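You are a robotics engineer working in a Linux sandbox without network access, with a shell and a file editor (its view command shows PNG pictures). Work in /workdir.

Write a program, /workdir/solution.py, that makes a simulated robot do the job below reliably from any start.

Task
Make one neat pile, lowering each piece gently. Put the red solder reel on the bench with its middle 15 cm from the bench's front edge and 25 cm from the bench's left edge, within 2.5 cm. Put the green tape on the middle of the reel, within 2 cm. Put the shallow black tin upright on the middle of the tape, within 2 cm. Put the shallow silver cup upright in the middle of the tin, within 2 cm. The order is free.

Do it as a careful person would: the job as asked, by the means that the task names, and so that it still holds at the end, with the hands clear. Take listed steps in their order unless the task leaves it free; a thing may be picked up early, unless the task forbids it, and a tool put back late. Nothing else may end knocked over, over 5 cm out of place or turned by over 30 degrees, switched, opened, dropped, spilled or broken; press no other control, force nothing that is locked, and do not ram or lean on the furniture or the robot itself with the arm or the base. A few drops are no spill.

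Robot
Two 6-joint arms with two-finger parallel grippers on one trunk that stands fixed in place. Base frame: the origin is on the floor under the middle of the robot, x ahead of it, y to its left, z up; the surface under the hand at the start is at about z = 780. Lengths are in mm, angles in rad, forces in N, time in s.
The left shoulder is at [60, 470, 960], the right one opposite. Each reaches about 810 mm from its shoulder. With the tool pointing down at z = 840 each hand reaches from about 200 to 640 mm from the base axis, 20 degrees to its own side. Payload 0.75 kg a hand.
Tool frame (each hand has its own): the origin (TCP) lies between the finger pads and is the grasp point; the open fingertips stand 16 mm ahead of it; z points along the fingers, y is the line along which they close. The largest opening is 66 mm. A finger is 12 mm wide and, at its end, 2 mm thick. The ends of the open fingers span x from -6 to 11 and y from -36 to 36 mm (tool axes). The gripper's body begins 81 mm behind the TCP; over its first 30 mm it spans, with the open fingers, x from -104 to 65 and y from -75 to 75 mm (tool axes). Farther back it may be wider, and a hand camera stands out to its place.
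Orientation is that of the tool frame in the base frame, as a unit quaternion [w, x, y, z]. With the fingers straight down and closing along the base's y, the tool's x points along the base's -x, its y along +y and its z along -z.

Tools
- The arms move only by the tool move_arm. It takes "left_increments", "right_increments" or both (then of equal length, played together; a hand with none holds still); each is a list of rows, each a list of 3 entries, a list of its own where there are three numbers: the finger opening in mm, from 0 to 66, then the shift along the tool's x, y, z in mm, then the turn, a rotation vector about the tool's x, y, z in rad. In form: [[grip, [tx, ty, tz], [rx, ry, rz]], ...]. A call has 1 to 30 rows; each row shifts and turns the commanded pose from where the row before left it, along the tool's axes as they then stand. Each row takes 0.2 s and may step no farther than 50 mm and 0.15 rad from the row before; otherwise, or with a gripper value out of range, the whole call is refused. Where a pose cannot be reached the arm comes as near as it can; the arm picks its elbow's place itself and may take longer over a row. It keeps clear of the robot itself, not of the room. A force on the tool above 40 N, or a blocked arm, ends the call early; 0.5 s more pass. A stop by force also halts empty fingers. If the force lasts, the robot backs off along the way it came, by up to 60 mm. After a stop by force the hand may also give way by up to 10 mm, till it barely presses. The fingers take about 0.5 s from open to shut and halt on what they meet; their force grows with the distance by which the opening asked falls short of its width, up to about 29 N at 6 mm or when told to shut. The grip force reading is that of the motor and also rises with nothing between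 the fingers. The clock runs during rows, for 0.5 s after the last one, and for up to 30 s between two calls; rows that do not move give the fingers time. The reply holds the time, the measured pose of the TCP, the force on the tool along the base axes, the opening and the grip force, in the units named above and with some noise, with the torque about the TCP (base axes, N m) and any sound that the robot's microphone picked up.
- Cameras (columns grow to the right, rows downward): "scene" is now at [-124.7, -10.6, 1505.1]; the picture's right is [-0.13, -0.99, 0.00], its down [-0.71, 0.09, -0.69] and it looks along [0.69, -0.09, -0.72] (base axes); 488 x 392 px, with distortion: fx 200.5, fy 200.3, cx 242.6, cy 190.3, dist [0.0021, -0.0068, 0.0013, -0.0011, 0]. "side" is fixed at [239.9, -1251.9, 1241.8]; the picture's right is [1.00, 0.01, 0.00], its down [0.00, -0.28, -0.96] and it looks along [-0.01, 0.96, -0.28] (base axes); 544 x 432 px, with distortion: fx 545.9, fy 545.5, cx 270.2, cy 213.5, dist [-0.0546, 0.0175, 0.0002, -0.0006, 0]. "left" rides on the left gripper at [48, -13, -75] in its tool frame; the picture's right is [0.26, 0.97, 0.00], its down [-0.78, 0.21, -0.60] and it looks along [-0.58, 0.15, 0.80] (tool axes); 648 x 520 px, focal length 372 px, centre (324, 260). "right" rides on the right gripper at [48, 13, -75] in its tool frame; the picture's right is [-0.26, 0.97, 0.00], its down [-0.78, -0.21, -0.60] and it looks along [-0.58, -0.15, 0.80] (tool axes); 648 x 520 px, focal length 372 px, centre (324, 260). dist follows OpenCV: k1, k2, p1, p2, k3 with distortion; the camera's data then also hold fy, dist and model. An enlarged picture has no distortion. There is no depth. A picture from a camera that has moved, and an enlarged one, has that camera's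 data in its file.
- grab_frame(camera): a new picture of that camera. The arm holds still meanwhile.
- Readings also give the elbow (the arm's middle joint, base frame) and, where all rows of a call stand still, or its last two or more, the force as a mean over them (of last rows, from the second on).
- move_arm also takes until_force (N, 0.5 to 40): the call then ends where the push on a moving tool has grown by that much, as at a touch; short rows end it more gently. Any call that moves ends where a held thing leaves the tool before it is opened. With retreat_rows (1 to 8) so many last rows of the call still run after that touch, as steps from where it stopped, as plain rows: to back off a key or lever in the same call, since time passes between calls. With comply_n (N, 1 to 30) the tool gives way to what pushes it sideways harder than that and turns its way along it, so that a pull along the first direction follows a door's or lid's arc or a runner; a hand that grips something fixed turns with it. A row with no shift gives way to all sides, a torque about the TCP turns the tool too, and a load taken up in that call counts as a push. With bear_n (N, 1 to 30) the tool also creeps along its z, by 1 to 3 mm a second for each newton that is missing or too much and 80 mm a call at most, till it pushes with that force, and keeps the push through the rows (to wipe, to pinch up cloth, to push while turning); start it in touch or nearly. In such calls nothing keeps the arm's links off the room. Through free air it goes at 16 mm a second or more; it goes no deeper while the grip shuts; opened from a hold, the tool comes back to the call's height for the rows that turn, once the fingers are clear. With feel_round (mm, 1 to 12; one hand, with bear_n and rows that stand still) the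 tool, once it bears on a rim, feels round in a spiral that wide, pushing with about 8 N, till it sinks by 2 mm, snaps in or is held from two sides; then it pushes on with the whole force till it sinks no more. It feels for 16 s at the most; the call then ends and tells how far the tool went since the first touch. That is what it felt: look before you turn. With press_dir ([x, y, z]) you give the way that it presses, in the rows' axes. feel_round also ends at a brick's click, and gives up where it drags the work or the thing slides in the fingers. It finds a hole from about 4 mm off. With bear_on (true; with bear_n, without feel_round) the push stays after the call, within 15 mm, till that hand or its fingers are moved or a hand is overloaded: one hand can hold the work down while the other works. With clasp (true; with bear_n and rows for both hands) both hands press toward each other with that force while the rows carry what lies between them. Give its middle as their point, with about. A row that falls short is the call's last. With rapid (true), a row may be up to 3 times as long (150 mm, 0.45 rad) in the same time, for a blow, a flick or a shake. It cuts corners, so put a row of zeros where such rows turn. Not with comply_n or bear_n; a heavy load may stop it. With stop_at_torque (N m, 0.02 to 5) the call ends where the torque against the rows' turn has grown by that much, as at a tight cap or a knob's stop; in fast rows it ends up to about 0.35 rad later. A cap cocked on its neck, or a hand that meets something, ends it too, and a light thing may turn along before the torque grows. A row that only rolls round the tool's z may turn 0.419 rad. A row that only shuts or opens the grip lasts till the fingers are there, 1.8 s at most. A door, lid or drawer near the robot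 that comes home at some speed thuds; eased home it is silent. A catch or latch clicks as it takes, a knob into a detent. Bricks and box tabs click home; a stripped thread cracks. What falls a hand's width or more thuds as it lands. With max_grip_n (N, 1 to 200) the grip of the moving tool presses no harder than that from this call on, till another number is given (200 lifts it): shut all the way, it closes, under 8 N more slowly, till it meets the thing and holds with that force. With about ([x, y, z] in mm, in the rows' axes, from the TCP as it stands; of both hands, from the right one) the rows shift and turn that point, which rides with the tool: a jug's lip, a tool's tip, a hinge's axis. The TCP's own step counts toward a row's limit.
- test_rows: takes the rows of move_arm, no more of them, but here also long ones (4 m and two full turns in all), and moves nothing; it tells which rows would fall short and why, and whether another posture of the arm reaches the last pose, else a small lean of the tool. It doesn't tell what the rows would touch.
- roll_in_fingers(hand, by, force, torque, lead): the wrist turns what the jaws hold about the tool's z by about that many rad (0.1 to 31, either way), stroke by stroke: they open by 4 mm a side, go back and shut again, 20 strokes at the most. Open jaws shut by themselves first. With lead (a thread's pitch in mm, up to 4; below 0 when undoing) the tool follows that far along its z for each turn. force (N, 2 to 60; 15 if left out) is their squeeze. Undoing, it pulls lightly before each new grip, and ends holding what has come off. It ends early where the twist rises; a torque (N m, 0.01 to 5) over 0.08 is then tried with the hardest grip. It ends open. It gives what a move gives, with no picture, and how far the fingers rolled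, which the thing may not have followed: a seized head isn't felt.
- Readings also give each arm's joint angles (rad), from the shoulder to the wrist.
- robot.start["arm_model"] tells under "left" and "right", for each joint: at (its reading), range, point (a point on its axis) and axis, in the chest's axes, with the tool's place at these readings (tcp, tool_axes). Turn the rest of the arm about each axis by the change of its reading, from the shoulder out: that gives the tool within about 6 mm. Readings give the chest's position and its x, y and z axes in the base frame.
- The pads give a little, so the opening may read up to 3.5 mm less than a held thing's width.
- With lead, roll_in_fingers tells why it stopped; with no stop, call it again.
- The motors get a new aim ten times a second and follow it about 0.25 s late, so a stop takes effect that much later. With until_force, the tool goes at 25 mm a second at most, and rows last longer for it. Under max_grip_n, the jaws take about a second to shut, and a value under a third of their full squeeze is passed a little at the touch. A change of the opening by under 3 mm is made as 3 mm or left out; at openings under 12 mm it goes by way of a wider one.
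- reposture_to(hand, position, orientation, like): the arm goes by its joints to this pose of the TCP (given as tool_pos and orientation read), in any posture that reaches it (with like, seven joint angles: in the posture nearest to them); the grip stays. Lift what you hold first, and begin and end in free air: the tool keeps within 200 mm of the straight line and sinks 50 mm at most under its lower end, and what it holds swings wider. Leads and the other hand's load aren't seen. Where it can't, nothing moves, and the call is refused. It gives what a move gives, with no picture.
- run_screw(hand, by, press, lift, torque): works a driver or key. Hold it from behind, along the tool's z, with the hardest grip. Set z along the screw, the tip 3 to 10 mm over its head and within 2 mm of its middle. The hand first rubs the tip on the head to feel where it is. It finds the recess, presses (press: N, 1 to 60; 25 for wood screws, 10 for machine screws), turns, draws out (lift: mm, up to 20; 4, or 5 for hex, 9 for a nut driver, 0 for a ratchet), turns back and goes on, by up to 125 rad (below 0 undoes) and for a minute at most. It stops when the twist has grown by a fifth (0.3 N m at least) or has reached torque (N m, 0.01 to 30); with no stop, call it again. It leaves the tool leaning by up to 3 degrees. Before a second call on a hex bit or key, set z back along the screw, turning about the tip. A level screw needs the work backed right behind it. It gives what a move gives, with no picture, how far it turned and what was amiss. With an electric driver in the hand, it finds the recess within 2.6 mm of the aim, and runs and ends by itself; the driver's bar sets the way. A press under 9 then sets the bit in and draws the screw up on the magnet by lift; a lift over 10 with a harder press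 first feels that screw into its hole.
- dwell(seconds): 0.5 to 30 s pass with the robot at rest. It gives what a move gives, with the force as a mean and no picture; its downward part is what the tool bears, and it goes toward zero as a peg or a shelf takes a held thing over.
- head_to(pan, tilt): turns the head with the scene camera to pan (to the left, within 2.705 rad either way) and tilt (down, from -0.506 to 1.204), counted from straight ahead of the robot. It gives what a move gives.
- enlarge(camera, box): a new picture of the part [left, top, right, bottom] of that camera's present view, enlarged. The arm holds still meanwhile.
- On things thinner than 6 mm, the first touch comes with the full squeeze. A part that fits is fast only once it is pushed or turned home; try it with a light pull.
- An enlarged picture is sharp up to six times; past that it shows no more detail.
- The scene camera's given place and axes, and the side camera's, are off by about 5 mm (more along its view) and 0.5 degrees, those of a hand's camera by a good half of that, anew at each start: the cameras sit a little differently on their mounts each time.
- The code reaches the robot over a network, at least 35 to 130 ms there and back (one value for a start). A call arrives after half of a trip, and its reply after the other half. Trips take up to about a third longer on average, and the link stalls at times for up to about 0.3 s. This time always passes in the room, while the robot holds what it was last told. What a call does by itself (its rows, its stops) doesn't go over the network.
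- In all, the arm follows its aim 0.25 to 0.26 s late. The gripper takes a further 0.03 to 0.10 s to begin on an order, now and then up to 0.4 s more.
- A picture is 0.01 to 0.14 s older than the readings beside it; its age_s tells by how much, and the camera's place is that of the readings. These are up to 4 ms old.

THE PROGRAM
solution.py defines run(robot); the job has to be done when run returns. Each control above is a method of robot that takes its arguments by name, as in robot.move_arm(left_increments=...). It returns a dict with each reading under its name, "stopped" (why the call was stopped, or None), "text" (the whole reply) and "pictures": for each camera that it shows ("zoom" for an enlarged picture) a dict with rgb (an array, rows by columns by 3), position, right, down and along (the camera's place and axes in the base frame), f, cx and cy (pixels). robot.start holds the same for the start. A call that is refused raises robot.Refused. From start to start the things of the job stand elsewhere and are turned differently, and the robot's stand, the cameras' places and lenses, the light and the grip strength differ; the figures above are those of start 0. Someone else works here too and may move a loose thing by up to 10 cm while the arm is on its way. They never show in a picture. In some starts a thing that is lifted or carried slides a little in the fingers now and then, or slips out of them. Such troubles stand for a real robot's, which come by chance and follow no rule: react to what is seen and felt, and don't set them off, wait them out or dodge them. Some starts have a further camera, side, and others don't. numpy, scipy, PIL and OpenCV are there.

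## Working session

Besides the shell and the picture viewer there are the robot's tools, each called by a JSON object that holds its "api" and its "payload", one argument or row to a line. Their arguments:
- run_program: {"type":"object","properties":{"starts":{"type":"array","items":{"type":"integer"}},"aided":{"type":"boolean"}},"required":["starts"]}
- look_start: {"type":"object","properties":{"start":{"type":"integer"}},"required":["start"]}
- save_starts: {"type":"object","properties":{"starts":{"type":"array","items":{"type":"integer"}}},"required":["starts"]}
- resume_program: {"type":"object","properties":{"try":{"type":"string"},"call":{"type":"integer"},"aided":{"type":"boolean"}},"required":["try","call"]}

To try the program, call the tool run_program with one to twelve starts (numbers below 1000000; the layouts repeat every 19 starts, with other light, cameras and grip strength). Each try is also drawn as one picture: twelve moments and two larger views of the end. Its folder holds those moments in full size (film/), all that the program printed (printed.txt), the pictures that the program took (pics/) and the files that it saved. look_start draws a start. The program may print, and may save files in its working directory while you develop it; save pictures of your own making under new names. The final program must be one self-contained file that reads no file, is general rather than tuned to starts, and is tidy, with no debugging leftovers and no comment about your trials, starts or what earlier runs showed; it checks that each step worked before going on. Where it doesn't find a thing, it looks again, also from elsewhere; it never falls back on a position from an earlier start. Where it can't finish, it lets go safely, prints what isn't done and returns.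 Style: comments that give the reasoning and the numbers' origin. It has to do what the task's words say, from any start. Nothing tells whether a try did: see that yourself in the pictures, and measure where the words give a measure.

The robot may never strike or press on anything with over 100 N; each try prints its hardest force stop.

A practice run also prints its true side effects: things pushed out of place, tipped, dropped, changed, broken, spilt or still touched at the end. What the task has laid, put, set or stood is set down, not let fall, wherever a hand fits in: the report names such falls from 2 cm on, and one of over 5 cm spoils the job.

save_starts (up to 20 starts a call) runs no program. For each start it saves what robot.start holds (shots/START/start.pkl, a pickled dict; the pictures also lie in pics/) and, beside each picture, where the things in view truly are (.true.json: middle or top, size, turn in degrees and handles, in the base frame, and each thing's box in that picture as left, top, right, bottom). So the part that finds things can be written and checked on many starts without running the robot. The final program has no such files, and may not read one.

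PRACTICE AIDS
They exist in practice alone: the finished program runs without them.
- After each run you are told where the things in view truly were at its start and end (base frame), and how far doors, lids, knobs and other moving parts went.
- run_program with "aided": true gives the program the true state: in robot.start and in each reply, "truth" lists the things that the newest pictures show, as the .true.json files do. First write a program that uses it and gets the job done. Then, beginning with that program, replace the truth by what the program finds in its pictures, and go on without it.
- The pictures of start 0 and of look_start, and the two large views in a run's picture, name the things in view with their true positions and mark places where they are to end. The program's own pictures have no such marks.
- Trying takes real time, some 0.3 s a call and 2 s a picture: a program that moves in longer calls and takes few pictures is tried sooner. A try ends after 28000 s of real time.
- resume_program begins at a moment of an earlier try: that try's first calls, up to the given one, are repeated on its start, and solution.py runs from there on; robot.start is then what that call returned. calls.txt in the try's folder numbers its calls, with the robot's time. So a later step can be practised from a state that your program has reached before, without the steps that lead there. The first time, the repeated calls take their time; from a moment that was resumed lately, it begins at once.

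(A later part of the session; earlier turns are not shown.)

```bash
cd /workdir && cat src/5_job.py; cat dev.py build.py
```

```text
# ---------------------------------------------------------------- moving one piece

class Hold(NamedTuple):
    """How a piece is taken."""
    radius: float   # from its axis to the middle between the fingers
    depth: float    # of the fingertips under its top
    opening: float  # on the way in
    release: float  # on the way out


# Only the reel is narrow enough to be taken across; the others are taken by their wall.
# The cup is held high and let go narrowly, since the tin leaves no room for a finger round it.
HOLDS = {REEL: Hold(0, 17, 66, 66), TAPE: Hold(24, 14, 34, 28),
         TIN: Hold(35.9, 15, 26, 20), CUP: Hold(29.8, 10, 26, 9)}
CARRY_GAP = 15.0  # under a carried piece: the arm strays up to a centimetre from its line


class Transfer:
    """Takes one piece from where the head saw it to a target, with one hand.

    swivel turns the hand off its arm's heading for the grasp, lean tips it outward for reach,
    and side tells which way along the tool's y a piece held by its wall lies.
    """

    def __init__(self, bench, arm, piece, target, support, swivel, lean, side):
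        self.bench, self.arm, self.piece = bench, arm, piece
        self.target, self.support, self.swivel, self.side = target, support, swivel, side
        self.shape, self.hold = piece.shape, HOLDS[piece.shape]
        self.start_axes = hand_axes(arm.heading(piece.top) + swivel, lean)
        self.end_axes = hand_axes(arm.heading(target.top), lean)
        self.offset = np.zeros(3)  # from the head camera's frame to the arm's
        self.held = None           # the piece in the fingers, in the tool frame
        self.unloaded_sag = arm.sag

        tip, axes = self.grasp(piece)
        out = self.hold.opening / 2 + 4
        fingers = tip + np.array(list(itertools.product((-10, 10), (-out, out), [0]))) @ axes.T
        cramped = max(0, 15 - bench.room(fingers, self.shape).min())
        beyond = max(arm.overreach(tip, axes), arm.overreach(target.top, self.end_axes))
        self.reaches = beyond < -9  # the frames differ by about that much
        # A hand's camera looks across to one side, and sees more of a piece held on that side.
        blind = self.hold.radius > 0 and side != np.sign(arm.shoulder[1])
        # A leaning piece is best taken by its high side.
        self.cost = (20 * lean + 3 * abs(swivel) + cramped + max(beyond + 17, 0) + 5 * blind
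                     + 0.5 * (piece.top[2] - tip[2]))

    def grasp(self, spot, height=None):
        """The hand's pose on a piece at this spot, or with its tips at a height over that."""
        axes = swing(UP, spot.axis) @ self.start_axes
        height = -self.hold.depth if height is None else height
        return spot.top - self.side * self.hold.radius * axes[:, 1] + height * spot.axis, axes

    def is_clear(self):
        """Whether the robot's deck leaves room for the grasp, with the frames' error to spare."""
        tip, axes = self.grasp(self.piece)
        return self.arm.can_pass([tip - 100 * axes[:, 2], tip - [18, 0, 10]], axes)

    def sight(self, spot, reach, loose_z, loose_tilt):
        """The piece as the hand sees it before the grasp."""
        view = self.arm.look()
        seen = find(view, spot, reach, loose_z, loose_tilt)
        if seen is None:
            raise Setback(f"the {self.shape.name} is not where it was seen")
        note('  sight', seen.top - spot.top, 'tilt', tilt(seen), 'fit', seen.fit)  #DEV
        if self.piece.leans:
            return seen
        return self.arm.level_by(view, seen) if loose_tilt > 0.02 else seen._replace(axis=UP)

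    def pick(self):
        """Comes down on the piece with a look at each height, since it may be moved meanwhile."""
        arm, spot = self.arm, self.piece
        # From back along the fingers and a little nearer, all of the piece is in the picture.
        _, axes = self.grasp(spot)
        arm.move(spot.top + axes @ [20, 0, -90], axes, self.hold.opening)
        spot = self.sight(spot, 45, 8, 0.07)
        tip, axes = self.grasp(spot, 0)
        arm.move(tip - 35 * axes[:, 2], axes)
        spot = self.sight(spot, 12, 4, 0.03)
        arm.settle(*self.grasp(spot, 8), 2.5, pace=12)
        spot = self.sight(spot, 6, 2, 0.01)
        if apart(arm.tip, self.grasp(spot, 8)[0]) > 1.8:
            arm.settle(*self.grasp(spot, 8), 1.8, pace=12)
        arm.settle(*self.grasp(spot), 2.5, pace=5)
        spot = self.sight(spot, 6, 2, 0.01)
        self.offset, self.unloaded_sag = spot.top - self.piece.top, arm.sag
        note('  at grasp', arm.to_hand(spot).top, 'offset', self.offset)  #DEV
        arm.set_grip(0)
        self.held = arm.to_hand(spot)
        self.held.top[1] = self.side * self.hold.radius  # shutting draws the piece there
        note('  shut', arm.opening, self.held.top)  #DEV
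        if not self.holds:
            raise Setback(f"the fingers did not get the {self.shape.name}")
        arm.settle(arm.tip + 16 * UP, arm.axes, 5, pace=8)
        self.check_hold()
        if self.depth < 0.55 * self.hold.depth:
            raise Setback(f"the {self.shape.name} has slid too far in the fingers")

    @property
    def holds(self):
        """Empty fingers read 0, a thin wall 2 to 4, and a thicker thing nearly its width."""
        width = self.shape.outer - self.shape.inner if self.hold.radius else 2 * self.shape.outer
        return self.held is not None and max(width - 8, 0.7) < self.arm.opening < width + 8

    @property
    def depth(self):
        return (self.held.top - TIP) @ self.held.axis

    @property
    def foot(self):
        return self.arm.from_hand(self.held).foot

    def check_hold(self):
        """Sees how the piece sits in the fingers now. Returns the picture, without that piece."""
        view, spot = self.arm.look(), self.arm.from_hand(self.held)
        seen = self.holds and (find(view, spot, 8, 4, 0.09) or find(view, spot, 12, 6, 0.25))
        if not seen:
            raise Setback(f"the {self.shape.name} has slipped")
        self.held = self.arm.to_hand(seen)
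        note('  held', self.held.top, self.held.axis * 57.3, self.arm.opening, 'fit', seen.fit, 'true', truth(self.shape))  #DEV
        return view.without([seen])

    def pose_for(self, foot, axes=None):
        """The hand's pose, near these axes, that has the held piece level with its foot there."""
        axes = self.end_axes if axes is None else axes
        axes = swing(axes @ self.held.axis, UP) @ axes
        return foot - axes @ (self.held.foot - TIP), axes

    def carry(self, end):
        """Takes the piece to over a point of the head's frame, no higher than need be.

        It stays low for as long as the way is free, so that a slip would do no harm.
        """
        way = np.linspace(self.foot - self.offset, end, 20)
        levels = np.array([self.bench.clear_level(*leg, self.shape) for leg in zip(way, way[1:])])
        rise = np.argmax(levels == levels.max())
        level = self.foot[2] - self.offset[2] - CARRY_GAP
        for first, last in ((0, rise), (rise, len(levels))):
            if first == last:
                continue
            needed = levels[first:last].max()
            start, stop = (np.append(way[i, :2], max(level, needed) + CARRY_GAP) + self.offset
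                           for i in (first, last))
            if needed > level + 5:
                self.arm.move(*self.pose_for(start, self.arm.axes), pace=15)
            self.arm.move(*self.pose_for(stop), pace=20)
            level = max(level, needed)

    def line_up(self):
        """Brings the piece just over its target. Returns where its foot is to come down."""
        if self.support is None:
            self.carry(self.target.foot)
            self.check_hold()
            return self.target.foot + self.offset
        # The held piece hides what is under it, so the support is first looked at from beside.
        beside = self.side * (self.shape.outer + self.support.shape.outer + 3)
        self.carry(self.support.top + self.end_axes @ [-10, beside, 0])
        support = find(self.check_hold(), self.support.shifted(self.offset), 30, 6, 0.02)
        if support is None:
            raise Setback(f"the {self.support.shape.name} is not where it was seen")
        note('  support', support.top - self.support.top - self.offset, tilt(support), 'fit', support.fit, 'true', truth(support.shape))  #DEV
        support = support._replace(axis=UP)
        self.arm.settle(*self.pose_for(support.top + 10 * UP), 2.5, pace=12)
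        view = self.check_hold()
        # The cup has only 2 mm of play in the tin. From close above, the tin's near rim shows.
        for _ in range(5 if self.shape is CUP else 0):
            support = (find(view, support, 7, 1, 0.005) or support)._replace(axis=UP)
            note('  miss', support.top - self.foot, support.fit, 'true', truth(TIN) - truth(CUP))  #DEV
            if apart(self.foot, support.top) < 1.2 and self.foot[2] < support.top[2] + 8:
                break
            self.arm.settle(*self.pose_for(support.top + 5 * UP), 1.0, pace=5)
            view = self.check_hold()
        return resting(self.shape, support.top, seat(support, self.shape)).foot

    def lower(self, foot, start, end):
        """Lowers the piece in small steps from one height over a point to another.

        The force reading is mostly friction, so a touch is told by the hand staying behind:
        5 mm of that press with about 5 N. Returns the height of a touch, or None.
        """
        for aim in np.arange(start, end - 7, -2.5):
            self.arm.move(*self.pose_for(foot + aim * UP), pace=3, free=False)
            height = self.foot[2] - foot[2]
            self.shape is CUP and self.arm.look()  #DEV
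            note('  lower', aim, self.foot - foot, 'true', truth(self.shape))  #DEV
            if height < end + 1:
                return None
            if height > aim + 5:
                return height
        return None

    def set_down(self, foot):
        """Lowers the piece till its support bears it, and lets go."""
        if self.support and self.support.shape is TIN:
            # A fingertip more than 2 mm down between cup and tin wedges there and lifts both.
            # So the cup sinks that far, and then slides the last few mm inside the tin.
            end = max(self.depth - (TIN_FLOOR + CUP.height - TIN.height) - 2, -3)
            touch = self.lower(foot, max(end + 5, 11), end)
            landed = touch is None or touch < 10
        else:
            doubt = 4 if self.support else 10  # the bench's level is carried over from the grasp
            self.arm.settle(*self.pose_for(foot + doubt * UP), 4, pace=6)
            touch = self.lower(foot, doubt - 2.5, -doubt - 6)
            landed = touch is not None and touch < doubt + 6
        if not landed:
            raise Setback(f"the {self.shape.name} did not come down on its place")
        self.let_go()
        self.bench.spots[self.shape] = self.target

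    def let_go(self):
        """Opens, and rises only a little till it is seen that the piece stays behind."""
        arm, opening = self.arm, self.hold.release
        arm.sag, tip, axes = self.unloaded_sag, arm.tip, arm.axes
        for _ in range(3):
            arm.set_grip(opening)
            arm.move(tip + 14 * UP, axes, pace=5, free=False)
            if arm.tip[2] < tip[2] + 8:
                arm.move(tip + 20 * UP, axes, pace=5)
            view, spot = arm.look(), arm.from_hand(self.held)
            along, left = (find(view, spot.shifted(-drop * UP), 6, 1, 0.03)
                           for drop in (0, arm.tip[2] - tip[2] + 2))
            note('  let go', arm.opening, arm.tip - tip, along and along.fit, left and left.fit, 'true', truth(self.shape))  #DEV
            if not along or (left and left.fit > along.fit):
                break
            arm.move(tip, axes, pace=3, free=False)
            opening = min(opening + 10, FULL_OPENING)
        self.held = None
        arm.move(tip + 40 * UP, axes, pace=10)

    def run(self):
        self.pick()
        self.set_down(self.line_up())

    def give_up(self):
        """After a setback: puts back what is still held, and backs away."""
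        arm = self.arm
        arm.set_grip(arm.grip)  # takes any push off, and gives emptied fingers time to shut
        if self.held is not None:
            self.bench.spots[self.shape] = arm.from_hand(self.held).shifted(-self.offset)
        if self.holds:
            self.end_axes = self.start_axes
            arm.move(arm.tip + 10 * UP, arm.axes, pace=8)
            if apart(self.foot - self.offset, self.piece.top) > 15:
                self.carry(self.piece.foot)
            self.lower(self.piece.foot + self.offset, 20, -25)
            self.let_go()
            self.bench.spots[self.shape] = self.piece
        else:
            self.held, arm.sag = None, self.unloaded_sag
            arm.move(arm.tip + 35 * self.piece.axis, arm.axes, pace=8)


# ---------------------------------------------------------------- the job

# Where the hands wait, beside the head camera's view of the work area.
PARKS = {"left": (np.array([330.0, 330.0, 1005.0]), hand_axes(-0.5)),
         "right": (np.array([330.0, -480.0, 1005.0]), hand_axes(0.0))}
ROUNDS = 16  # of looking and moving a piece; five do if nothing goes wrong


class Job:
    def __init__(self, robot):
        self.arms = [Arm(robot, "left"), Arm(robot, "right")]
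        self.bench = Bench(robot)
        self.goal = None
        self.calibrated = []
        self.failed = []     # transfers that met a setback
        self.finished = []   # transfers that ran to their end

    def park(self):
        """Takes both hands out of the way. The first time, their cameras are calibrated."""
        for arm in self.arms:
            tip, axes = PARKS[arm.side]
            if arm not in self.calibrated:
                views = [arm.snap()]
                for swivel in (0.4, 0.0):
                    arm.move(tip, turn(swivel * UP) @ axes, FULL_OPENING, pace=40)
                    views.append(arm.snap())
                arm.calibrate(views)
                self.calibrated.append(arm)
                note(arm.side, 'mount', arm.mount)  #DEV
            elif np.linalg.norm(arm.tip - tip) > 40:
                if arm.tip[2] < BENCH_Z + 100:  # the pile is 73 mm high
                    arm.move(arm.tip + (BENCH_Z + 115 - arm.tip[2]) * UP, arm.axes)
                arm.move(tip, axes, FULL_OPENING, pace=40)

    def nearer_arm(self, point):
        return min(self.arms, key=lambda arm: apart(arm.shoulder, point))

    def measure_left(self):
        """The left edge's distance from the work area and its direction, where two views agree."""
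        edges = []
        for middle, half in (WIDE_VIEWS[0], WIDE_VIEWS[2], (WORK_AREA + [0, 120, 0], 350)):
            edge = bench_edge(self.bench.view(middle, half), WORK_AREA, LEFT, 450, AHEAD)
            note('left', edge)  #DEV
            for earlier in edges if edge else ():
                if abs(edge[0] - earlier[0]) < 8:
                    # The last 3 mm of the rounded edge are too dark to show.
                    return (edge[0] + earlier[0]) / 2 + 3, unit(edge[1] + earlier[1])
            edges += filter(None, [edge])
        raise Setback("the bench's left edge is not in sight")

    def measure_front(self, front):
        """How far the front edge lies from the work area along the direction front.

        The robot's own deck can hide that edge from the head. So a hand looks along it and
        measures from a piece, whose place the head knows. A line that is not on the bench's
        level shifts as the camera does, so two looks from different places have to agree.
        """
        nearest = sorted((spot for spot in self.bench.spots.values() if not spot.leans),
                         key=lambda spot: -spot.top @ front)[:2]
        marks = []
        for (height, spot), outward in zip(itertools.product((170, 140, 200), nearest),
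                                           itertools.cycle((-15, 30, 5))):
            arm = self.nearer_arm(spot.top)
            ahead = -np.sign(arm.shoulder[1]) * LEFT
            tip = spot.top + front * ((nearest[0].top - spot.top) @ front + outward)
            arm.move(tip - 35 * ahead + height * UP, hand_axes(ahead[1] * np.pi / 2), pace=40)
            view = arm.look()
            seen = find(view, spot, 50, 8, 0.07)
            edge = seen and bench_edge(view, arm.level_by(view, seen).foot, front, 330, ahead)
            self.park()
            note('front', spot.shape.name, arm.side, edge and (round(edge[0]), round(edge[0] + spot.top @ front)))  #DEV
            if edge:
                marks.append((spot, outward, edge[0] + (spot.top - WORK_AREA) @ front))
            if len(marks) > 1:
                self.bench.survey()  # a piece that was moved meanwhile is no landmark
                marks = [mark for mark in marks if mark[0].shape in self.bench.spots
                         and apart(mark[0].top, self.bench.spots[mark[0].shape].top) < 3]
                for (_, place, one), (_, other_place, other) in itertools.combinations(marks, 2):
                    if place != other_place and abs(one - other) < 10:
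                        return (one + other) / 2
        raise Setback("the bench's front edge is not in sight")

    def measure_goal(self):
        to_left, left = self.measure_left()
        front = np.cross(UP, left)
        to_front = self.measure_front(front)
        self.goal = WORK_AREA + (to_left - FROM_LEFT) * left + (to_front - FROM_FRONT) * front
        note('goal', self.goal, left * 57.3, 'true', true_goal())  #DEV

    def seek_by_hand(self, shape):
        """Looks down on the work area from the hands, for a piece that the head cannot see."""
        for y in (60, 220, -100, -260, -420):
            point = np.array([300.0, y, BENCH_Z])
            arm = self.nearer_arm(point)
            arm.move(point + [-20, 0, 215], hand_axes(0.0), pace=40)
            view = arm.look().without(self.bench.spots.values(), margin=-10)
            guesses = search(view, [resting(shape, point + [40, 0, 0])], (170, 150), keep=2)
            spot = next(filter(None, (find(view, guess, 13, 10, 0.2) for guess in guesses)), None)
            self.park()
            if spot:
                self.bench.enter(spot)
                return
        raise Setback(f"the {shape.name} is nowhere in sight")

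    def target(self, shape):
        """Where a piece is to stand, and the piece that is to bear it."""
        if shape is REEL:
            return resting(shape, self.goal), None
        support = self.bench.spots[PILE[PILE.index(shape) - 1]]
        return resting(shape, support.top, seat(support, shape)), support

    def in_place(self, shape):
        """Whether a piece stands as asked, given that those under it do."""
        spot = self.bench.spots.get(shape)
        if spot is None or spot.leans:
            return False
        target, support = self.target(shape)
        # The task allows 25 and 20 mm, of which the measuring may take 8 and 4. Half of what is
        # left is asked for, unless that means undoing the pile or has been tried twice.
        limit = 17 if shape is REEL else 16
        tries = sum(transfer.shape is shape for transfer in self.finished)
        if shape not in self.bench.under.values() and tries < 2:
            limit /= 2
        return (self.bench.under[shape] is (support and support.shape)
                and apart(spot.top, target.top) < limit)

    def left_to_do(self):
        return list(itertools.dropwhile(self.in_place, PILE)) if self.goal is not None else PILE

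    def on_top_of(self, piece):
        """The highest piece that lies on this one, or else that one. A seated cup goes along."""
        above = [spot for spot in self.bench.spots.values()
                 if spot.shape is not piece.shape and spot.foot[2] > piece.foot[2] + 8
                 and apart(spot.top, piece.top) < spot.shape.outer + piece.shape.outer - 3
                 and (spot.leans or (spot.shape, self.bench.under[spot.shape]) != (CUP, TIN))]
        return max(above, key=lambda spot: spot.top[2], default=piece)

    def free_place(self, piece):
        """The nearest place beside the goal where a piece is out of the way."""
        places = self.goal + np.mgrid[-90:41:10, -220:171:10, 0:1].reshape(3, -1).T
        room = np.minimum(self.bench.room(places, piece.shape), apart(places, self.goal) - 60)
        lack = np.maximum(piece.shape.outer + 35 - room, 0)
        return resting(piece.shape, places[np.argmin(apart(places, piece.top) + 20 * lack)])

    def next_transfer(self, shape):
        """The best way to move this piece to its place, or first whatever is in its way."""
        if shape not in self.bench.spots:
            self.seek_by_hand(shape)
        piece, (target, support) = self.bench.spots[shape], self.target(shape)
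        in_way = [spot for spot in self.bench.spots.values()
                  if PILE.index(spot.shape) > PILE.index(shape) and self.bench.under[spot.shape] is not shape
                  and apart(spot.top, target.top) < spot.shape.outer + shape.outer + 8]
        first = self.on_top_of(in_way[0] if in_way else piece)
        if first is not piece:
            piece, target, support = first, self.free_place(first), None
        ways = [Transfer(self.bench, arm, piece, target, support, swivel, lean, side)
                for arm in self.arms for swivel in np.arange(-3, 4) * 0.4
                for lean in np.arange(6) * 0.1 for side in (-1, 1)]
        for way in ways:  # what has failed here is tried again only if it is much the best
            way.cost += 2 * sum((way.shape, way.arm, way.swivel) == (old.shape, old.arm, old.swivel)
                                and apart(old.piece.top, piece.top) < 20 for old in self.failed)
        ways = sorted((way for way in ways if way.reaches), key=lambda way: way.cost)
        way = next((way for way in ways[:60] if way.is_clear()), None)
        if way is None:
            raise Setback(f"no hand can reach the {piece.shape.name}")
        note('MOVE', way.shape.name, way.arm.side, 'swivel', way.swivel, 'lean', round(np.arccos(-way.end_axes[2, 2]), 1), 'side', way.side, 'cost', way.cost, 'rank', ways.index(way), 'to', target.foot)  #DEV
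        return way

    def carry_out(self, transfer):
        try:
            transfer.run()
            self.finished.append(transfer)
        except Setback as setback:
            print(f"Starting over with the {transfer.shape.name}: {setback}.")
            note('SETBACK', setback, 'true', truth(transfer.shape))  #DEV
            self.failed.append(transfer)
            for _ in range(3):
                with contextlib.suppress(Setback):  # the piece may slip on its way back, too
                    return transfer.give_up()
            transfer.arm.set_grip(transfer.hold.release)

    def work(self):
        for rounds_left in reversed(range(ROUNDS)):
            try:
                self.park()
                self.bench.survey()
                if self.goal is None:
                    self.measure_goal()
                if not self.left_to_do():
                    print("The pile stands at its place.")
                    return
                if rounds_left:
                    self.carry_out(self.next_transfer(self.left_to_do()[0]))
            except Setback as setback:
                print(f"Looking again: {setback}.")
                note('SETBACK', setback)  #DEV
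        print("Not done: the " + ", the ".join(shape.name for shape in self.left_to_do()) + ".")


def run(robot):
    Job(robot).work()


# ---- development wrapper
import pickle, time, traceback
np.set_printoptions(suppress=True, linewidth=200, precision=1)
LOG, TRUTH, NOTES = [], {}, []
NAMES = {'reel': 'reel of solder wire', 'tape': 'insulating tape', 'tin': 'black parts tin', 'cup': 'tip cleaner cup'}
STATE = {'n': 0, 't': 0}
def note(*a):
    NOTES.append(f"[{STATE['n']}|{STATE['t']:.0f}s] " + ' '.join(str(round(x, 2) if isinstance(x, float) else x) for x in a))
def truth(shape):
    t = TRUTH.get(NAMES[shape.name])
    if t is None: return np.zeros(3)
    c = np.array(t['centre'], float); c[2] = t['foot_top_z'][0]
    if shape is REEL: c -= turn([0, 0, np.radians(t['yaw'])]) @ [10.3, 7.3, 0]
    return c
def tilt(s): return round(float(np.degrees(np.arccos(min(1, s.axis[2])))), 1)
def true_goal():
    t = TRUTH.get('bench front strip')
    return t and (t['top'][0] + 35, t['top'][1] + 520)
class Spy:
    def __init__(s, robot):
        s.robot = robot; s.start = robot.start; s.Refused = robot.Refused
        TRUTH.update({t['name']: t for t in robot.start.get('truth', [])})
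    def __getattr__(s, name):
        def call(**kw):
            r = getattr(s.robot, name)(**kw)
            STATE['n'] += 1; STATE['t'] = r.get('t', STATE['t'])
            TRUTH.update({t['name']: t for t in r.get('truth', [])})
            LOG.append(('call', STATE['n'], name, kw, {k: v for k, v in r.items() if k != 'pictures'}))
            if r.get('stopped') or 'sound' in r.get('text', '') or 'heard' in r.get('text', ''): note('!!', r.get('stopped'), {k: v for k, v in r.items() if 'sound' in k or 'heard' in k})
            return r
        return call
_find, _run, _edge = find, run, bench_edge
def pack(v):
    return dict(png=cv2.imencode('.png', v.rgb.astype(np.uint8))[1], free=cv2.imencode('.png', (v.free * 255).astype(np.uint8))[1], position=v.position.copy(), axes=v.axes.copy(), f=v.f, centre=v.centre)
def plain(s): return s and (s.shape.name, s.top.copy(), s.axis.copy())
def find(view, spot, *a, **k):
    r = _find(view, spot, *a, **k)
    score = r and r.fit
    LOG.append(('find', STATE['n'], pack(view), plain(spot), a, k, plain(r), score))
    return r
def bench_edge(view, *a):
    r = _edge(view, *a); LOG.append(('edge', STATE['n'], pack(view), a, r)); return r
def run(robot):
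    t0 = time.process_time()
    try: _run(Spy(robot))
    except Exception: print(traceback.format_exc()[-900:])
    note('cpu', time.process_time() - t0)
    open('notes.txt', 'w').write('\n'.join(NOTES) + '\n')
    pickle.dump(LOG, open('log.pkl', 'wb'))
import sys,glob
s=''.join(open(f).read() for f in sorted(glob.glob('src/*.py')))
if 'final' in sys.argv: s=''.join(l for l in s.splitlines(True) if '#DEV' not in l)
else: s+=open('dev.py').read()
open('solution.py','w').write(s);compile(s,'solution.py','exec');print(len(s.splitlines()),'lines')
```

{"api": "run_program", "payload": {
  "starts": [8,5,2,9,11,12],
  "aided": true
}}

```text
start 8: the program ran to its end; ended at 282 s after 207 calls; force stops 0; side effects: none; picture: runs/008_start8/film.png
truly, at the start (base frame, mm): reel of solder wire middle [377.0, 60.0, 794.0], turned -90.0 degrees; bench front strip top [315.0, -550.0, 780.0], turned -90.0 degrees; insulating tape middle [235.0, 3.0, 789.0], turned -93.0 degrees; black parts tin middle [344.0, -287.0, 791.0], turned -24.0 degrees; tip cleaner cup middle [227.0, -164.0, 791.0], turned 95.0 degrees; green penlight cell middle [490.0, -470.0, 787.0], turned -66.0 degrees; sponge middle [460.0, 140.0, 796.0]; pliers middle [497.0, -289.0, 788.0], turned -106.0 degrees; white penlight cell middle [498.0, -532.0, 787.0], turned -138.0 degrees; dusting brush middle [487.0, -60.0, 788.0], turned -89.0 degrees; cross screwdriver middle [575.0, -515.0, 795.0], turned -107.0 degrees; flux brush middle [585.0, -300.0, 788.0], turned -77.0 degrees; desk fan vanes middle [728.0, -350.0, 1045.0], turned to 0.0 degrees (shut 0.0, open 180.0); desk fan speed dial middle [700.0, -350.0, 827.0], turned to 0.0 degrees (shut 0.0, open 120.0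); mug middle [625.0, 155.0, 827.0], turned 110.0 degrees; blown glass fuse middle [620.0, 0.0, 783.0], turned -50.0 degrees
truly, at the end (base frame, mm): reel of solder wire middle [356.0, -44.0, 794.0], turned -98.0 degrees; bench front strip top [315.0, -550.0, 780.0], turned -90.0 degrees; insulating tape middle [350.0, -33.0, 817.0], turned -36.0 degrees; black parts tin middle [348.0, -30.0, 838.0], turned 5.0 degrees; tip cleaner cup middle [350.0, -31.0, 842.0], turned 160.0 degrees; green penlight cell middle [490.0, -470.0, 787.0], turned -66.0 degrees; white penlight cell middle [498.0, -532.0, 787.0], turned -138.0 degrees; sponge middle [460.0, 140.0, 796.0]; cross screwdriver middle [575.0, -515.0, 795.0], turned -107.0 degrees; pliers middle [497.0, -289.0, 788.0], turned -106.0 degrees; green timing board middle [530.0, -710.0, 785.0], turned -90.0 degrees; flux brush middle [585.0, -300.0, 788.0], turned -77.0 degrees; mug middle [625.0, 155.0, 827.0], turned 110.0 degrees; desk fan vanes middle [728.0, -350.0, 1045.0], turned to 0.0 degrees (shut 0.0, open 180.0); desk fan speed dial middle [700.0, -350.0, 827.0], turned to 0.0 degrees (shut 0.0, open 120.0)
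truly, parts that move: desk fan vanes turns from 0 (shut) to 180 (open) degrees: 0 at the start, 0 to 0 on the way, 0 at the end; desk fan speed dial turns from 0 (shut) to 120 (open) degrees: 0 at the start, 0 to 0 on the way, 0 at the end; top drawer chest drawer slides from 0 (shut) to 315 (open) mm: 0 at the start, 0 to 0 on the way, 0 at the end; second drawer chest drawer slides from 0 (shut) to 315 (open) mm: 0 at the start, 0 to 0 on the way, 0 at the end
The pile stands at its place.

start 5: the program ran to its end; ended at 317 s after 234 calls; force stops 0; side effects: none; picture: runs/008_start5/film.png
truly, at the start (base frame, mm): reel of solder wire middle [446.0, -54.0, 794.0], turned 170.0 degrees; bench front strip top [365.0, -600.0, 780.0], turned -90.0 degrees; insulating tape middle [322.0, 66.0, 789.0], turned -29.0 degrees; black parts tin middle [386.0, -179.0, 791.0], turned -104.0 degrees; tip cleaner cup middle [336.0, -286.0, 791.0], turned 58.0 degrees; pliers middle [547.0, -339.0, 788.0], turned -106.0 degrees; sponge middle [510.0, 90.0, 796.0]; flux brush middle [635.0, -350.0, 788.0], turned -77.0 degrees; dusting brush middle [537.0, -110.0, 788.0], turned -89.0 degrees; green penlight cell middle [540.0, -520.0, 787.0], turned -66.0 degrees; block battery middle [685.0, -215.0, 804.0], turned -55.0 degrees; desk fan vanes middle [778.0, -400.0, 1045.0], turned to 0.0 degrees (shut 0.0, open 180.0); ceramic fuse middle [662.0, -150.0, 783.0], turned -90.0 degrees; white penlight cell middle [548.0, -582.0, 787.0], turned -138.0 degrees; desk fan speed dial middle [750.0, -400.0, 827.0], turned to 0.0 degrees (shut 0.0, open 120.0); mug middle [675.0, 105.0, 827.0], turned 110.0 degrees
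truly, at the end (base frame, mm): reel of solder wire middle [405.0, -115.0, 794.0], turned 177.0 degrees; bench front strip top [365.0, -600.0, 780.0], turned -90.0 degrees; insulating tape middle [416.0, -106.0, 817.0], turned -72.0 degrees; black parts tin middle [411.0, -103.0, 838.0], turned -105.0 degrees; tip cleaner cup middle [412.0, -104.0, 842.0], turned 71.0 degrees; green penlight cell middle [540.0, -520.0, 787.0], turned -66.0 degrees; white penlight cell middle [548.0, -582.0, 787.0], turned -138.0 degrees; pliers middle [547.0, -339.0, 788.0], turned -106.0 degrees; sponge middle [510.0, 90.0, 796.0]; cross screwdriver middle [625.0, -565.0, 795.0], turned -107.0 degrees; flux brush middle [635.0, -350.0, 788.0], turned -77.0 degrees; green timing board middle [580.0, -760.0, 785.0], turned -90.0 degrees
truly, parts that move: desk fan vanes turns from 0 (shut) to 180 (open) degrees: 0 at the start, 0 to 0 on the way, 0 at the end; desk fan speed dial turns from 0 (shut) to 120 (open) degrees: 0 at the start, 0 to 0 on the way, 0 at the end; top drawer chest drawer slides from 0 (shut) to 315 (open) mm: 0 at the start, 0 to 0 on the way, 0 at the end; second drawer chest drawer slides from 0 (shut) to 315 (open) mm: 0 at the start, 0 to 0 on the way, 0 at the end
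The pile stands at its place.

start 2: the program ran to its end; ended at 252 s after 182 calls; force stops 0; side effects: none; picture: runs/008_start2/film.png
truly, at the start (base frame, mm): reel of solder wire middle [377.0, 110.0, 794.0], turned -90.0 degrees; bench front strip top [315.0, -500.0, 780.0], turned -90.0 degrees; insulating tape middle [284.0, 144.0, 789.0], turned 57.0 degrees; black parts tin middle [357.0, -184.0, 791.0], turned -130.0 degrees; tip cleaner cup middle [251.0, -126.0, 791.0], turned -63.0 degrees; sponge middle [460.0, 190.0, 796.0]; pliers middle [497.0, -239.0, 788.0], turned -106.0 degrees; dusting brush middle [487.0, -10.0, 788.0], turned -89.0 degrees; flux brush middle [585.0, -250.0, 788.0], turned -77.0 degrees; mug middle [625.0, 205.0, 827.0], turned 110.0 degrees; blown glass fuse middle [620.0, 50.0, 783.0], turned -50.0 degrees; block battery middle [635.0, -115.0, 804.0], turned -55.0 degrees; glass fuse middle [616.0, 0.0, 783.0], turned -70.0 degrees; ceramic fuse middle [612.0, -50.0, 783.0], turned -90.0 degrees; bulged brown capacitor middle [648.0, 94.0, 789.0], turned -130.0 degrees; green penlight cell middle [490.0, -420.0, 787.0], turned -66.0 degrees
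truly, at the end (base frame, mm): reel of solder wire middle [359.0, 8.0, 794.0], turned -98.0 degrees; bench front strip top [315.0, -500.0, 780.0], turned -90.0 degrees; insulating tape middle [353.0, 18.0, 817.0], turned 57.0 degrees; black parts tin middle [349.0, 21.0, 838.0], turned -121.0 degrees; tip cleaner cup middle [350.0, 20.0, 842.0], turned -24.0 degrees; white penlight cell middle [498.0, -482.0, 787.0], turned -138.0 degrees; green penlight cell middle [490.0, -420.0, 787.0], turned -66.0 degrees; sponge middle [460.0, 190.0, 796.0]; cross screwdriver middle [575.0, -465.0, 795.0], turned -107.0 degrees; green timing board middle [530.0, -660.0, 785.0], turned -90.0 degrees; pliers middle [497.0, -239.0, 788.0], turned -106.0 degrees; mug middle [625.0, 205.0, 827.0], turned 110.0 degrees; cement resistor middle [500.0, -770.0, 784.0], turned -20.0 degrees; flux brush middle [585.0, -250.0, 788.0], turned -77.0 degrees; desk fan vanes middle [728.0, -300.0, 1045.0], turned to 0.0 degrees (shut 0.0, open 180.0)
truly, parts that move: desk fan vanes turns from 0 (shut) to 180 (open) degrees: 0 at the start, 0 to 0 on the way, 0 at the end; top drawer chest drawer slides from 0 (shut) to 315 (open) mm: 0 at the start, 0 to 0 on the way, 0 at the end
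The pile stands at its place.

start 9: the program ran to its end; ended at 314 s after 220 calls; force stops 0; side effects: none; picture: runs/008_start9/film.png
truly, at the start (base frame, mm): reel of solder wire middle [402.0, 96.0, 794.0], turned 16.0 degrees; bench front strip top [365.0, -600.0, 780.0], turned -90.0 degrees; insulating tape middle [302.0, -12.0, 789.0], turned -171.0 degrees; black parts tin middle [433.0, -218.0, 791.0], turned 176.0 degrees; tip cleaner cup middle [318.0, -301.0, 791.0], turned 4.0 degrees; sponge middle [510.0, 90.0, 796.0]; pliers middle [547.0, -339.0, 788.0], turned -106.0 degrees; dusting brush middle [537.0, -110.0, 788.0], turned -89.0 degrees; green penlight cell middle [540.0, -520.0, 787.0], turned -66.0 degrees; flux brush middle [635.0, -350.0, 788.0], turned -77.0 degrees; mug middle [675.0, 105.0, 827.0], turned 110.0 degrees; white penlight cell middle [548.0, -582.0, 787.0], turned -138.0 degrees; blown glass fuse middle [670.0, -50.0, 783.0], turned -50.0 degrees; bulged brown capacitor middle [698.0, -6.0, 789.0], turned -130.0 degrees; glass fuse middle [666.0, -100.0, 783.0], turned -70.0 degrees; cross screwdriver middle [625.0, -565.0, 795.0], turned -107.0 degrees
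truly, at the end (base frame, mm): reel of solder wire middle [421.0, -95.0, 794.0], turned 4.0 degrees; bench front strip top [365.0, -600.0, 780.0], turned -90.0 degrees; insulating tape middle [413.0, -100.0, 817.0], turned 173.0 degrees; black parts tin middle [410.0, -93.0, 838.0], turned -173.0 degrees; tip cleaner cup middle [411.0, -92.0, 842.0], turned 21.0 degrees; green penlight cell middle [540.0, -520.0, 787.0], turned -66.0 degrees; white penlight cell middle [548.0, -582.0, 787.0], turned -138.0 degrees; pliers middle [547.0, -339.0, 788.0], turned -106.0 degrees; sponge middle [510.0, 90.0, 796.0]; cross screwdriver middle [625.0, -565.0, 795.0], turned -107.0 degrees; flux brush middle [635.0, -350.0, 788.0], turned -77.0 degrees; green timing board middle [580.0, -760.0, 785.0], turned -90.0 degrees
truly, parts that move: desk fan vanes turns from 0 (shut) to 180 (open) degrees: 0 at the start, 0 to 0 on the way, 0 at the end; desk fan speed dial turns from 0 (shut) to 120 (open) degrees: 0 at the start, 0 to 0 on the way, 0 at the end; top drawer chest drawer slides from 0 (shut) to 315 (open) mm: 0 at the start, 0 to 0 on the way, 0 at the end
Starting over with the reel: the reel is not where it was seen.
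The pile stands at its place.

start 11: the program ran to its end; ended at 262 s after 194 calls; force stops 0; side effects: none; picture: runs/008_start11/film.png
truly, at the start (base frame, mm): reel of solder wire middle [272.0, 120.0, 794.0], turned 98.0 degrees; bench front strip top [315.0, -550.0, 780.0], turned -90.0 degrees; insulating tape middle [245.0, 5.0, 789.0], turned 43.0 degrees; black parts tin middle [373.0, -172.0, 791.0], turned -103.0 degrees; tip cleaner cup middle [247.0, -218.0, 791.0], turned -91.0 degrees; pliers middle [497.0, -289.0, 788.0], turned -106.0 degrees; sponge middle [460.0, 140.0, 796.0]; dusting brush middle [487.0, -60.0, 788.0], turned -89.0 degrees; flux brush middle [585.0, -300.0, 788.0], turned -77.0 degrees; green penlight cell middle [490.0, -470.0, 787.0], turned -66.0 degrees; block battery middle [635.0, -165.0, 804.0], turned -55.0 degrees; ceramic fuse middle [612.0, -100.0, 783.0], turned -90.0 degrees; desk fan vanes middle [728.0, -350.0, 1045.0], turned to 0.0 degrees (shut 0.0, open 180.0); white penlight cell middle [498.0, -532.0, 787.0], turned -138.0 degrees; glass fuse middle [616.0, -50.0, 783.0], turned -70.0 degrees; big black capacitor middle [652.0, -94.0, 791.0], turned -70.0 degrees
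truly, at the end (base frame, mm): reel of solder wire middle [344.0, -22.0, 794.0], turned 95.0 degrees; bench front strip top [315.0, -550.0, 780.0], turned -90.0 degrees; insulating tape middle [353.0, -27.0, 817.0], turned 77.0 degrees; black parts tin middle [353.0, -21.0, 838.0], turned -90.0 degrees; tip cleaner cup middle [354.0, -22.0, 842.0], turned -44.0 degrees; green penlight cell middle [490.0, -470.0, 787.0], turned -66.0 degrees; white penlight cell middle [498.0, -532.0, 787.0], turned -138.0 degrees; sponge middle [460.0, 140.0, 796.0]; cross screwdriver middle [575.0, -515.0, 795.0], turned -107.0 degrees; pliers middle [497.0, -289.0, 788.0], turned -106.0 degrees; green timing board middle [530.0, -710.0, 785.0], turned -90.0 degrees; flux brush middle [585.0, -300.0, 788.0], turned -77.0 degrees; mug middle [625.0, 155.0, 827.0], turned 110.0 degrees; desk fan vanes middle [728.0, -350.0, 1045.0], turned to 0.0 degrees (shut 0.0, open 180.0); desk fan speed dial middle [700.0, -350.0, 827.0], turned to 0.0 degrees (shut 0.0, open 120.0); cement resistor middle [500.0, -820.0, 784.0], turned -20.0 degrees
truly, parts that move: desk fan vanes turns from 0 (shut) to 180 (open) degrees: 0 at the start, 0 to 0 on the way, 0 at the end; desk fan speed dial turns from 0 (shut) to 120 (open) degrees: 0 at the start, 0 to 0 on the way, 0 at the end; top drawer chest drawer slides from 0 (shut) to 315 (open) mm: 0 at the start, 0 to 0 on the way, 0 at the end; second drawer chest drawer slides from 0 (shut) to 315 (open) mm: 0 at the start, 0 to 0 on the way, 0 at the end
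The pile stands at its place.

start 12: the program ran to its end; ended at 295 s after 209 calls; force stops 0; side effects: none; picture: runs/008_start12/film.png
truly, at the start (base frame, mm): reel of solder wire middle [335.0, 82.0, 794.0], turned -5.0 degrees; bench front strip top [315.0, -600.0, 780.0], turned -90.0 degrees; insulating tape middle [235.0, 34.0, 789.0], turned 116.0 degrees; black parts tin middle [310.0, -270.0, 791.0], turned 24.0 degrees; tip cleaner cup middle [228.0, -110.0, 791.0], turned 76.0 degrees; sponge middle [460.0, 90.0, 796.0]; dusting brush middle [487.0, -110.0, 788.0], turned -89.0 degrees; pliers middle [497.0, -339.0, 788.0], turned -106.0 degrees; flux brush middle [585.0, -350.0, 788.0], turned -77.0 degrees; block battery middle [635.0, -215.0, 804.0], turned -55.0 degrees; ceramic fuse middle [612.0, -150.0, 783.0], turned -90.0 degrees; mug middle [625.0, 105.0, 827.0], turned 110.0 degrees; glass fuse middle [616.0, -100.0, 783.0], turned -70.0 degrees; desk fan vanes middle [728.0, -400.0, 1045.0], turned to 0.0 degrees (shut 0.0, open 180.0); big black capacitor middle [652.0, -144.0, 791.0], turned -70.0 degrees; blown glass fuse middle [620.0, -50.0, 783.0], turned -50.0 degrees
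truly, at the end (base frame, mm): reel of solder wire middle [357.0, -74.0, 794.0], turned -15.0 degrees; bench front strip top [315.0, -600.0, 780.0], turned -90.0 degrees; insulating tape middle [342.0, -84.0, 817.0], turned 167.0 degrees; black parts tin middle [333.0, -84.0, 838.0], turned 37.0 degrees; tip cleaner cup middle [333.0, -84.0, 842.0], turned 135.0 degrees; green penlight cell middle [490.0, -520.0, 787.0], turned -66.0 degrees; white penlight cell middle [498.0, -582.0, 787.0], turned -138.0 degrees; pliers middle [497.0, -339.0, 788.0], turned -106.0 degrees; cross screwdriver middle [575.0, -565.0, 795.0], turned -107.0 degrees; sponge middle [460.0, 90.0, 796.0]; flux brush middle [585.0, -350.0, 788.0], turned -77.0 degrees; desk fan vanes middle [728.0, -400.0, 1045.0], turned to 0.0 degrees (shut 0.0, open 180.0); green timing board middle [530.0, -760.0, 785.0], turned -90.0 degrees; desk fan speed dial middle [700.0, -400.0, 827.0], turned to 0.0 degrees (shut 0.0, open 120.0); mug middle [625.0, 105.0, 827.0], turned 110.0 degrees
truly, parts that move: desk fan vanes turns from 0 (shut) to 180 (open) degrees: 0 at the start, 0 to 0 on the way, 0 at the end; desk fan speed dial turns from 0 (shut) to 120 (open) degrees: 0 at the start, 0 to 0 on the way, 0 at the end; top drawer chest drawer slides from 0 (shut) to 315 (open) mm: 0 at the start, 0 to 0 on the way, 0 at the end; second drawer chest drawer slides from 0 (shut) to 315 (open) mm: 0 at the start, 0 to 0 on the way, 0 at the end; third third small parts cabinet drawer slides from 0 (shut) to 125 (open) mm: 0 at the start, 0 to 0 on the way, 0 at the end; second third small parts cabinet drawer slides from 0 (shut) to 125 (open) mm: 0 at the start, 0 to 0 on the way, 0 at the end
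The pile stands at its place.
```

```bash
cd /workdir && ls runs/008_start5 && cat runs/008_start5/printed.txt | head -20; for s in 8 5 2 9 11 12; do echo == $s; grep -E "left |front|goal|MOVE|SETBACK|!!|survey reel" runs/008_start$s/notes.txt | cut -c1-190; done
```

```text
calls.txt
film
film.png
log.pkl
notes.txt
pics
printed.txt
solution.py
The pile stands at its place.
== 8
[7|7s] left mount [-4.7  1.3 -1. ]
[17|13s] survey reel [360.1  61.  808. ] dz 1 tilt 0.3 fit 0.92 on None true [369.7  70.3 780. ]
[17|13s] left (np.float64(265.9914884085542), array([0., 1., 0.]))
[18|13s] left (np.float64(265.9978720255356), array([0., 1., 0.]))
[21|31s] front cup right (50, -168)
[24|43s] front tape right (38, -188)
[28|43s] survey reel [360.1  61.  808. ] dz 1 tilt 0.3 fit 0.92 on None true [369.7  70.3 780. ]
[32|57s] front cup right (28, -190)
[36|57s] survey reel [360.1  61.  808. ] dz 1 tilt 0.3 fit 0.91 on None true [369.7  70.3 780. ]
[37|57s] goal [338.6 -40.8 780. ] [ 0.3 57.3  0. ] true (350.0, -30.0)
[38|57s] MOVE reel left swivel 0.0 lean 0.1 side -1 cost 10.5 rank 0 to [338.6 -40.8 780. ]
[72|103s] survey reel [339.8 -42.  808. ] dz -1 tilt 0.4 fit 0.9 on None true [350.2 -33.8 780. ]
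[78|103s] MOVE tape right swivel -1.2 lean 0.0 side -1 cost 10.6 rank 4 to [339.8 -42.  808. ]
[114|160s] survey reel [339.4 -42.1 808. ] dz -1 tilt 0.2 fit 0.89 on None true [350.2 -32.8 780. ]
[116|160s] MOVE tin right swivel 0.0 lean 0.0 side -1 cost 7.5 rank 0 to [339.6 -41.6 827. ]
[154|218s] survey reel [339.5 -41.9 808. ] dz 0 tilt 0.1 fit 0.87 on None true [350.2 -32.8 780. ]
[163|218s] MOVE cup right swivel -1.2 lean 0.0 side -1 cost 8.6 rank 8 to [339.8 -40.5 830.5]
[207|281s] survey reel [339.3 -42.  808. ] dz 0 tilt 0.1 fit 0.89 on None true [350.2 -32.8 780. ]
== 5
[7|7s] left mount [-3.  -1.3 -3.8]
[17|13s] survey reel [448.1 -42.9 808. ] dz -3 tilt 0.3 fit 0.87 on None true [457.4 -48.6 780. ]
[17|13s] left (np.float64(204.80184767080848), array([-0.,  1.,  0.]))
[18|13s] left (np.float64(204.80184767080848), array([-0.,  1.,  0.]))
[21|28s] front tape left (69, -248)
[24|40s] front cup right (85, -233)
[28|40s] survey reel [448.1 -42.9 808. ] dz -3 tilt 0.3 fit 0.87 on None true [457.4 -48.6 780. ]
[32|50s] front tape left (70, -247)
[36|50s] survey reel [448.1 -42.9 808. ] dz -3 tilt 0.3 fit 0.87 on None true [457.4 -48.6 780. ]
[37|50s] goal [ 402.3 -101.3  780. ] [-2.5 57.2  0. ] true (400.0, -80.0)
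[38|50s] MOVE reel right swivel 0.0 lean 0.1 side -1 cost 10.5 rank 0 to [ 402.3 -101.3  780. ]
[73|100s] survey reel [ 404.3 -101.2  808. ] dz -2 tilt 0.2 fit 0.87 on None true [ 412.5 -107.8  780. ]
[75|100s] MOVE tin right swivel 0.0 lean 0.0 side -1 cost 7.5 rank 0 to [ 432.3 -231.3  780. ]
[111|151s] survey reel [ 407.4 -101.4  808. ] dz -2 tilt 0.4 fit 0.88 on None true [ 415.7 -108.2  780. ]
[113|151s] MOVE tape right swivel 0.4 lean 0.1 side -1 cost 10.2 rank 0 to [ 407.4 -101.4  808. ]
[152|209s] survey reel [ 406.7 -101.3  808. ] dz -2 tilt 0.5 fit 0.85 on None true [ 415.7 -108.2  780. ]
[154|209s] MOVE tin right swivel 0.0 lean 0.0 side -1 cost 7.5 rank 0 to [ 409.1 -100.2  827. ]
[193|262s] survey reel [ 406.4 -101.5  808. ] dz -2 tilt 0.3 fit 0.86 on None true [ 415.7 -108.2  780. ]
[194|262s] MOVE cup right swivel 0.0 lean 0.0 side -1 cost 5.0 rank 0 to [407.6 -99.5 830.5]
[234|315s] survey reel [ 406.4 -101.5  808. ] dz -2 tilt 0.3 fit 0.87 on None true [ 415.7 -108.2  780. ]
== 2
[7|7s] left mount [ 1.7 -4.2 -2.8]
[17|14s] survey reel [368.3 127.4 808. ] dz -2 tilt 0.1 fit 0.9 on None true [369.7 120.3 780. ]
[17|14s] left (np.float64(333.0), array([-0.,  1.,  0.]))
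[18|14s] left (np.float64(333.0), array([-0.,  1.,  0.]))
[21|32s] front cup right (50, -201)
[24|42s] front tape left (84, -199)
[28|42s] survey reel [368.3 127.5 808. ] dz -2 tilt 0.1 fit 0.9 on None true [369.7 120.3 780. ]
[29|42s] goal [350.1  26.  780. ] [-0.  57.3  0. ] true (350.0, 20.0)
[30|42s] MOVE reel left swivel 0.0 lean 0.0 side -1 cost 8.5 rank 0 to [350.1  26.  780. ]
[64|87s] survey reel [351.7  26.8 808. ] dz -2 tilt 0.1 fit 0.9 on None true [352.4  19.3 780. ]
[66|87s] MOVE tape left swivel 0.0 lean 0.0 side 1 cost 7.0 rank 0 to [351.7  26.8 808. ]
[100|136s] survey reel [350.9  26.6 808. ] dz -1 tilt 0.1 fit 0.9 on None true [352.4  19.3 780. ]
[102|136s] MOVE tin right swivel 0.0 lean 0.1 side -1 cost 9.5 rank 0 to [351.7  25.4 827. ]
[137|191s] survey reel [351.1  27.  808. ] dz -1 tilt 0.1 fit 0.9 on None true [353.2  19.2 780. ]
[139|191s] MOVE cup right swivel -0.8 lean 0.1 side -1 cost 9.4 rank 0 to [356.1  30.3 830.5]
[182|251s] survey reel [350.9  27.1 808. ] dz -1 tilt 0.1 fit 0.92 on None true [353.2  19.2 780. ]
== 9
[7|7s] left mount [-3.   2.7  3.5]
[17|13s] survey reel [398.   93.1 808. ] dz 0 tilt 0.3 fit 0.87 on None true [394.1  86.1 780. ]
[17|13s] left (np.float64(206.79991447735296), array([-0.,  1.,  0.]))
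[18|13s] left (np.float64(232.9981360223677), array([-0.,  1.,  0.]))
[19|13s] left (np.float64(205.76309728937574), array([-0.,  1.,  0.]))
[22|31s] front tape right (50, -257)
[25|43s] front cup right (67, -244)
[29|43s] survey reel [398.  93. 808.] dz 1 tilt 0.3 fit 0.88 on None true [394.1  86.1 780. ]
[33|57s] front tape right (51, -256)
[37|57s] survey reel [398.  93. 808.] dz 1 tilt 0.3 fit 0.88 on None true [394.1  86.1 780. ]
[38|57s] goal [411.5 -99.3 780. ] [-2.6 57.2  0. ] true (400.0, -80.0)
[39|57s] MOVE reel right swivel 0.0 lean 0.4 side -1 cost 17.3 rank 0 to [411.5 -99.3 780. ]
[44|68s] SETBACK the reel is not where it was seen true [333.2  97.4 780. ]
[55|80s] survey reel [337.4 103.5 808. ] dz -2 tilt 0.2 fit 0.88 on None true [333.2  97.4 780. ]
[56|80s] MOVE reel right swivel 0.0 lean 0.4 side -1 cost 16.5 rank 0 to [411.5 -99.3 780. ]
[94|139s] survey reel [416.6 -95.6 808. ] dz 2 tilt 0.3 fit 0.84 on None true [ 411.2 -103.   780. ]
[96|139s] MOVE tape right swivel 0.0 lean 0.0 side -1 cost 7.0 rank 0 to [416.6 -95.6 808. ]
[130|193s] survey reel [415.8 -95.  808. ] dz -2 tilt 0.4 fit 0.87 on None true [ 411.2 -103.   780. ]
[132|193s] MOVE tin right swivel 0.0 lean 0.0 side -1 cost 7.5 rank 0 to [418.1 -93.7 827. ]
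[171|251s] survey reel [415.7 -95.1 808. ] dz -2 tilt 0.3 fit 0.91 on None true [ 411.2 -103.   780. ]
[173|251s] MOVE cup right swivel 0.0 lean 0.0 side -1 cost 5.0 rank 0 to [417.8 -89.9 830.5]
[219|313s] survey reel [415.8 -95.1 808. ] dz -1 tilt 0.4 fit 0.89 on None true [ 411.2 -103.   780. ]
== 11
[7|7s] left mount [-1.7 -0.3 -0.3]
[17|13s] survey reel [277.  106.4 808. ] dz 11 tilt 0.4 fit 0.87 on None true [280.7 110.8 780. ]
[17|13s] left (np.float64(272.0), array([-0.,  1.,  0.]))
[18|13s] left (np.float64(272.0), array([-0.,  1.,  0.]))
[21|31s] front tape right (43, -199)
[24|44s] front cup right (48, -196)
[28|44s] survey reel [276.9 106.4 808. ] dz 10 tilt 0.3 fit 0.88 on None true [280.7 110.8 780. ]
[29|44s] goal [347.3 -35.  780. ] [-0.  57.3  0. ] true (350.0, -30.0)
[30|44s] MOVE reel left swivel 0.0 lean 0.1 side -1 cost 10.5 rank 0 to [347.3 -35.  780. ]
[66|93s] survey reel [349.7 -37.9 808. ] dz 10 tilt 0.3 fit 0.87 on None true [352.2 -32.6 780. ]
[73|93s] MOVE tape right swivel -0.8 lean 0.0 side -1 cost 9.4 rank 5 to [349.7 -37.9 808. ]
[108|150s] survey reel [348.8 -37.4 808. ] dz 2 tilt 0.6 fit 0.71 on None true [352.2 -31.6 780. ]
[110|150s] MOVE tin right swivel 0.0 lean 0.0 side -1 cost 7.5 rank 0 to [351.2 -33.2 827. ]
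[146|204s] survey reel [348.9 -37.4 808. ] dz 2 tilt 0.6 fit 0.75 on None true [352.2 -31.6 780. ]
[152|204s] MOVE cup right swivel -0.8 lean 0.0 side -1 cost 7.4 rank 4 to [353.4 -28.8 830.5]
[193|261s] survey reel [349.2 -37.4 808. ] dz 2 tilt 0.7 fit 0.72 on None true [352.2 -31.6 780. ]
== 12
[7|7s] left mount [-0.5 -0.8 -4.3]
[17|14s] survey reel [324.5  71.9 808. ] dz 3 tilt 0.5 fit 0.89 on None true [324.1  75.6 780. ]
[17|14s] left (np.float64(221.9982240213117), array([-0.,  1.,  0.]))
[18|14s] left (np.float64(221.9982240213117), array([-0.,  1.,  0.]))
[21|32s] front cup right (51, -177)
[24|42s] front tape left (41, -194)
[28|42s] survey reel [324.5  71.9 808. ] dz 3 tilt 0.6 fit 0.89 on None true [324.1  75.6 780. ]
[32|56s] front cup right (38, -190)
[36|56s] survey reel [324.5  71.9 808. ] dz 3 tilt 0.5 fit 0.89 on None true [324.1  75.6 780. ]
[37|56s] goal [342.1 -85.2 780. ] [-0.2 57.3  0. ] true (350.0, -80.0)
[38|56s] MOVE reel right swivel 0.0 lean 0.2 side -1 cost 12.5 rank 0 to [342.1 -85.2 780. ]
[74|110s] survey reel [345.2 -82.9 808. ] dz 5 tilt 0.3 fit 0.91 on None true [345.2 -78.4 780. ]
[84|110s] MOVE tape right swivel -1.2 lean 0.0 side -1 cost 10.6 rank 8 to [345.2 -82.9 808. ]
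[123|173s] survey reel [344.3 -83.  808. ] dz 0 tilt 0.1 fit 0.88 on None true [345.2 -78.4 780. ]
[125|173s] MOVE tin right swivel 0.0 lean 0.0 side -1 cost 7.5 rank 0 to [341.2 -88.2 827. ]
[162|227s] survey reel [344.7 -83.  808. ] dz 1 tilt 0.4 fit 0.83 on None true [345.2 -78.4 780. ]
[163|227s] MOVE cup right swivel -1.2 lean 0.0 side -1 cost 8.6 rank 0 to [336.3 -92.6 830.5]
[209|293s] survey reel [344.7 -83.  808. ] dz 1 tilt 0.2 fit 0.84 on None true [345.2 -78.4 780. ]
```

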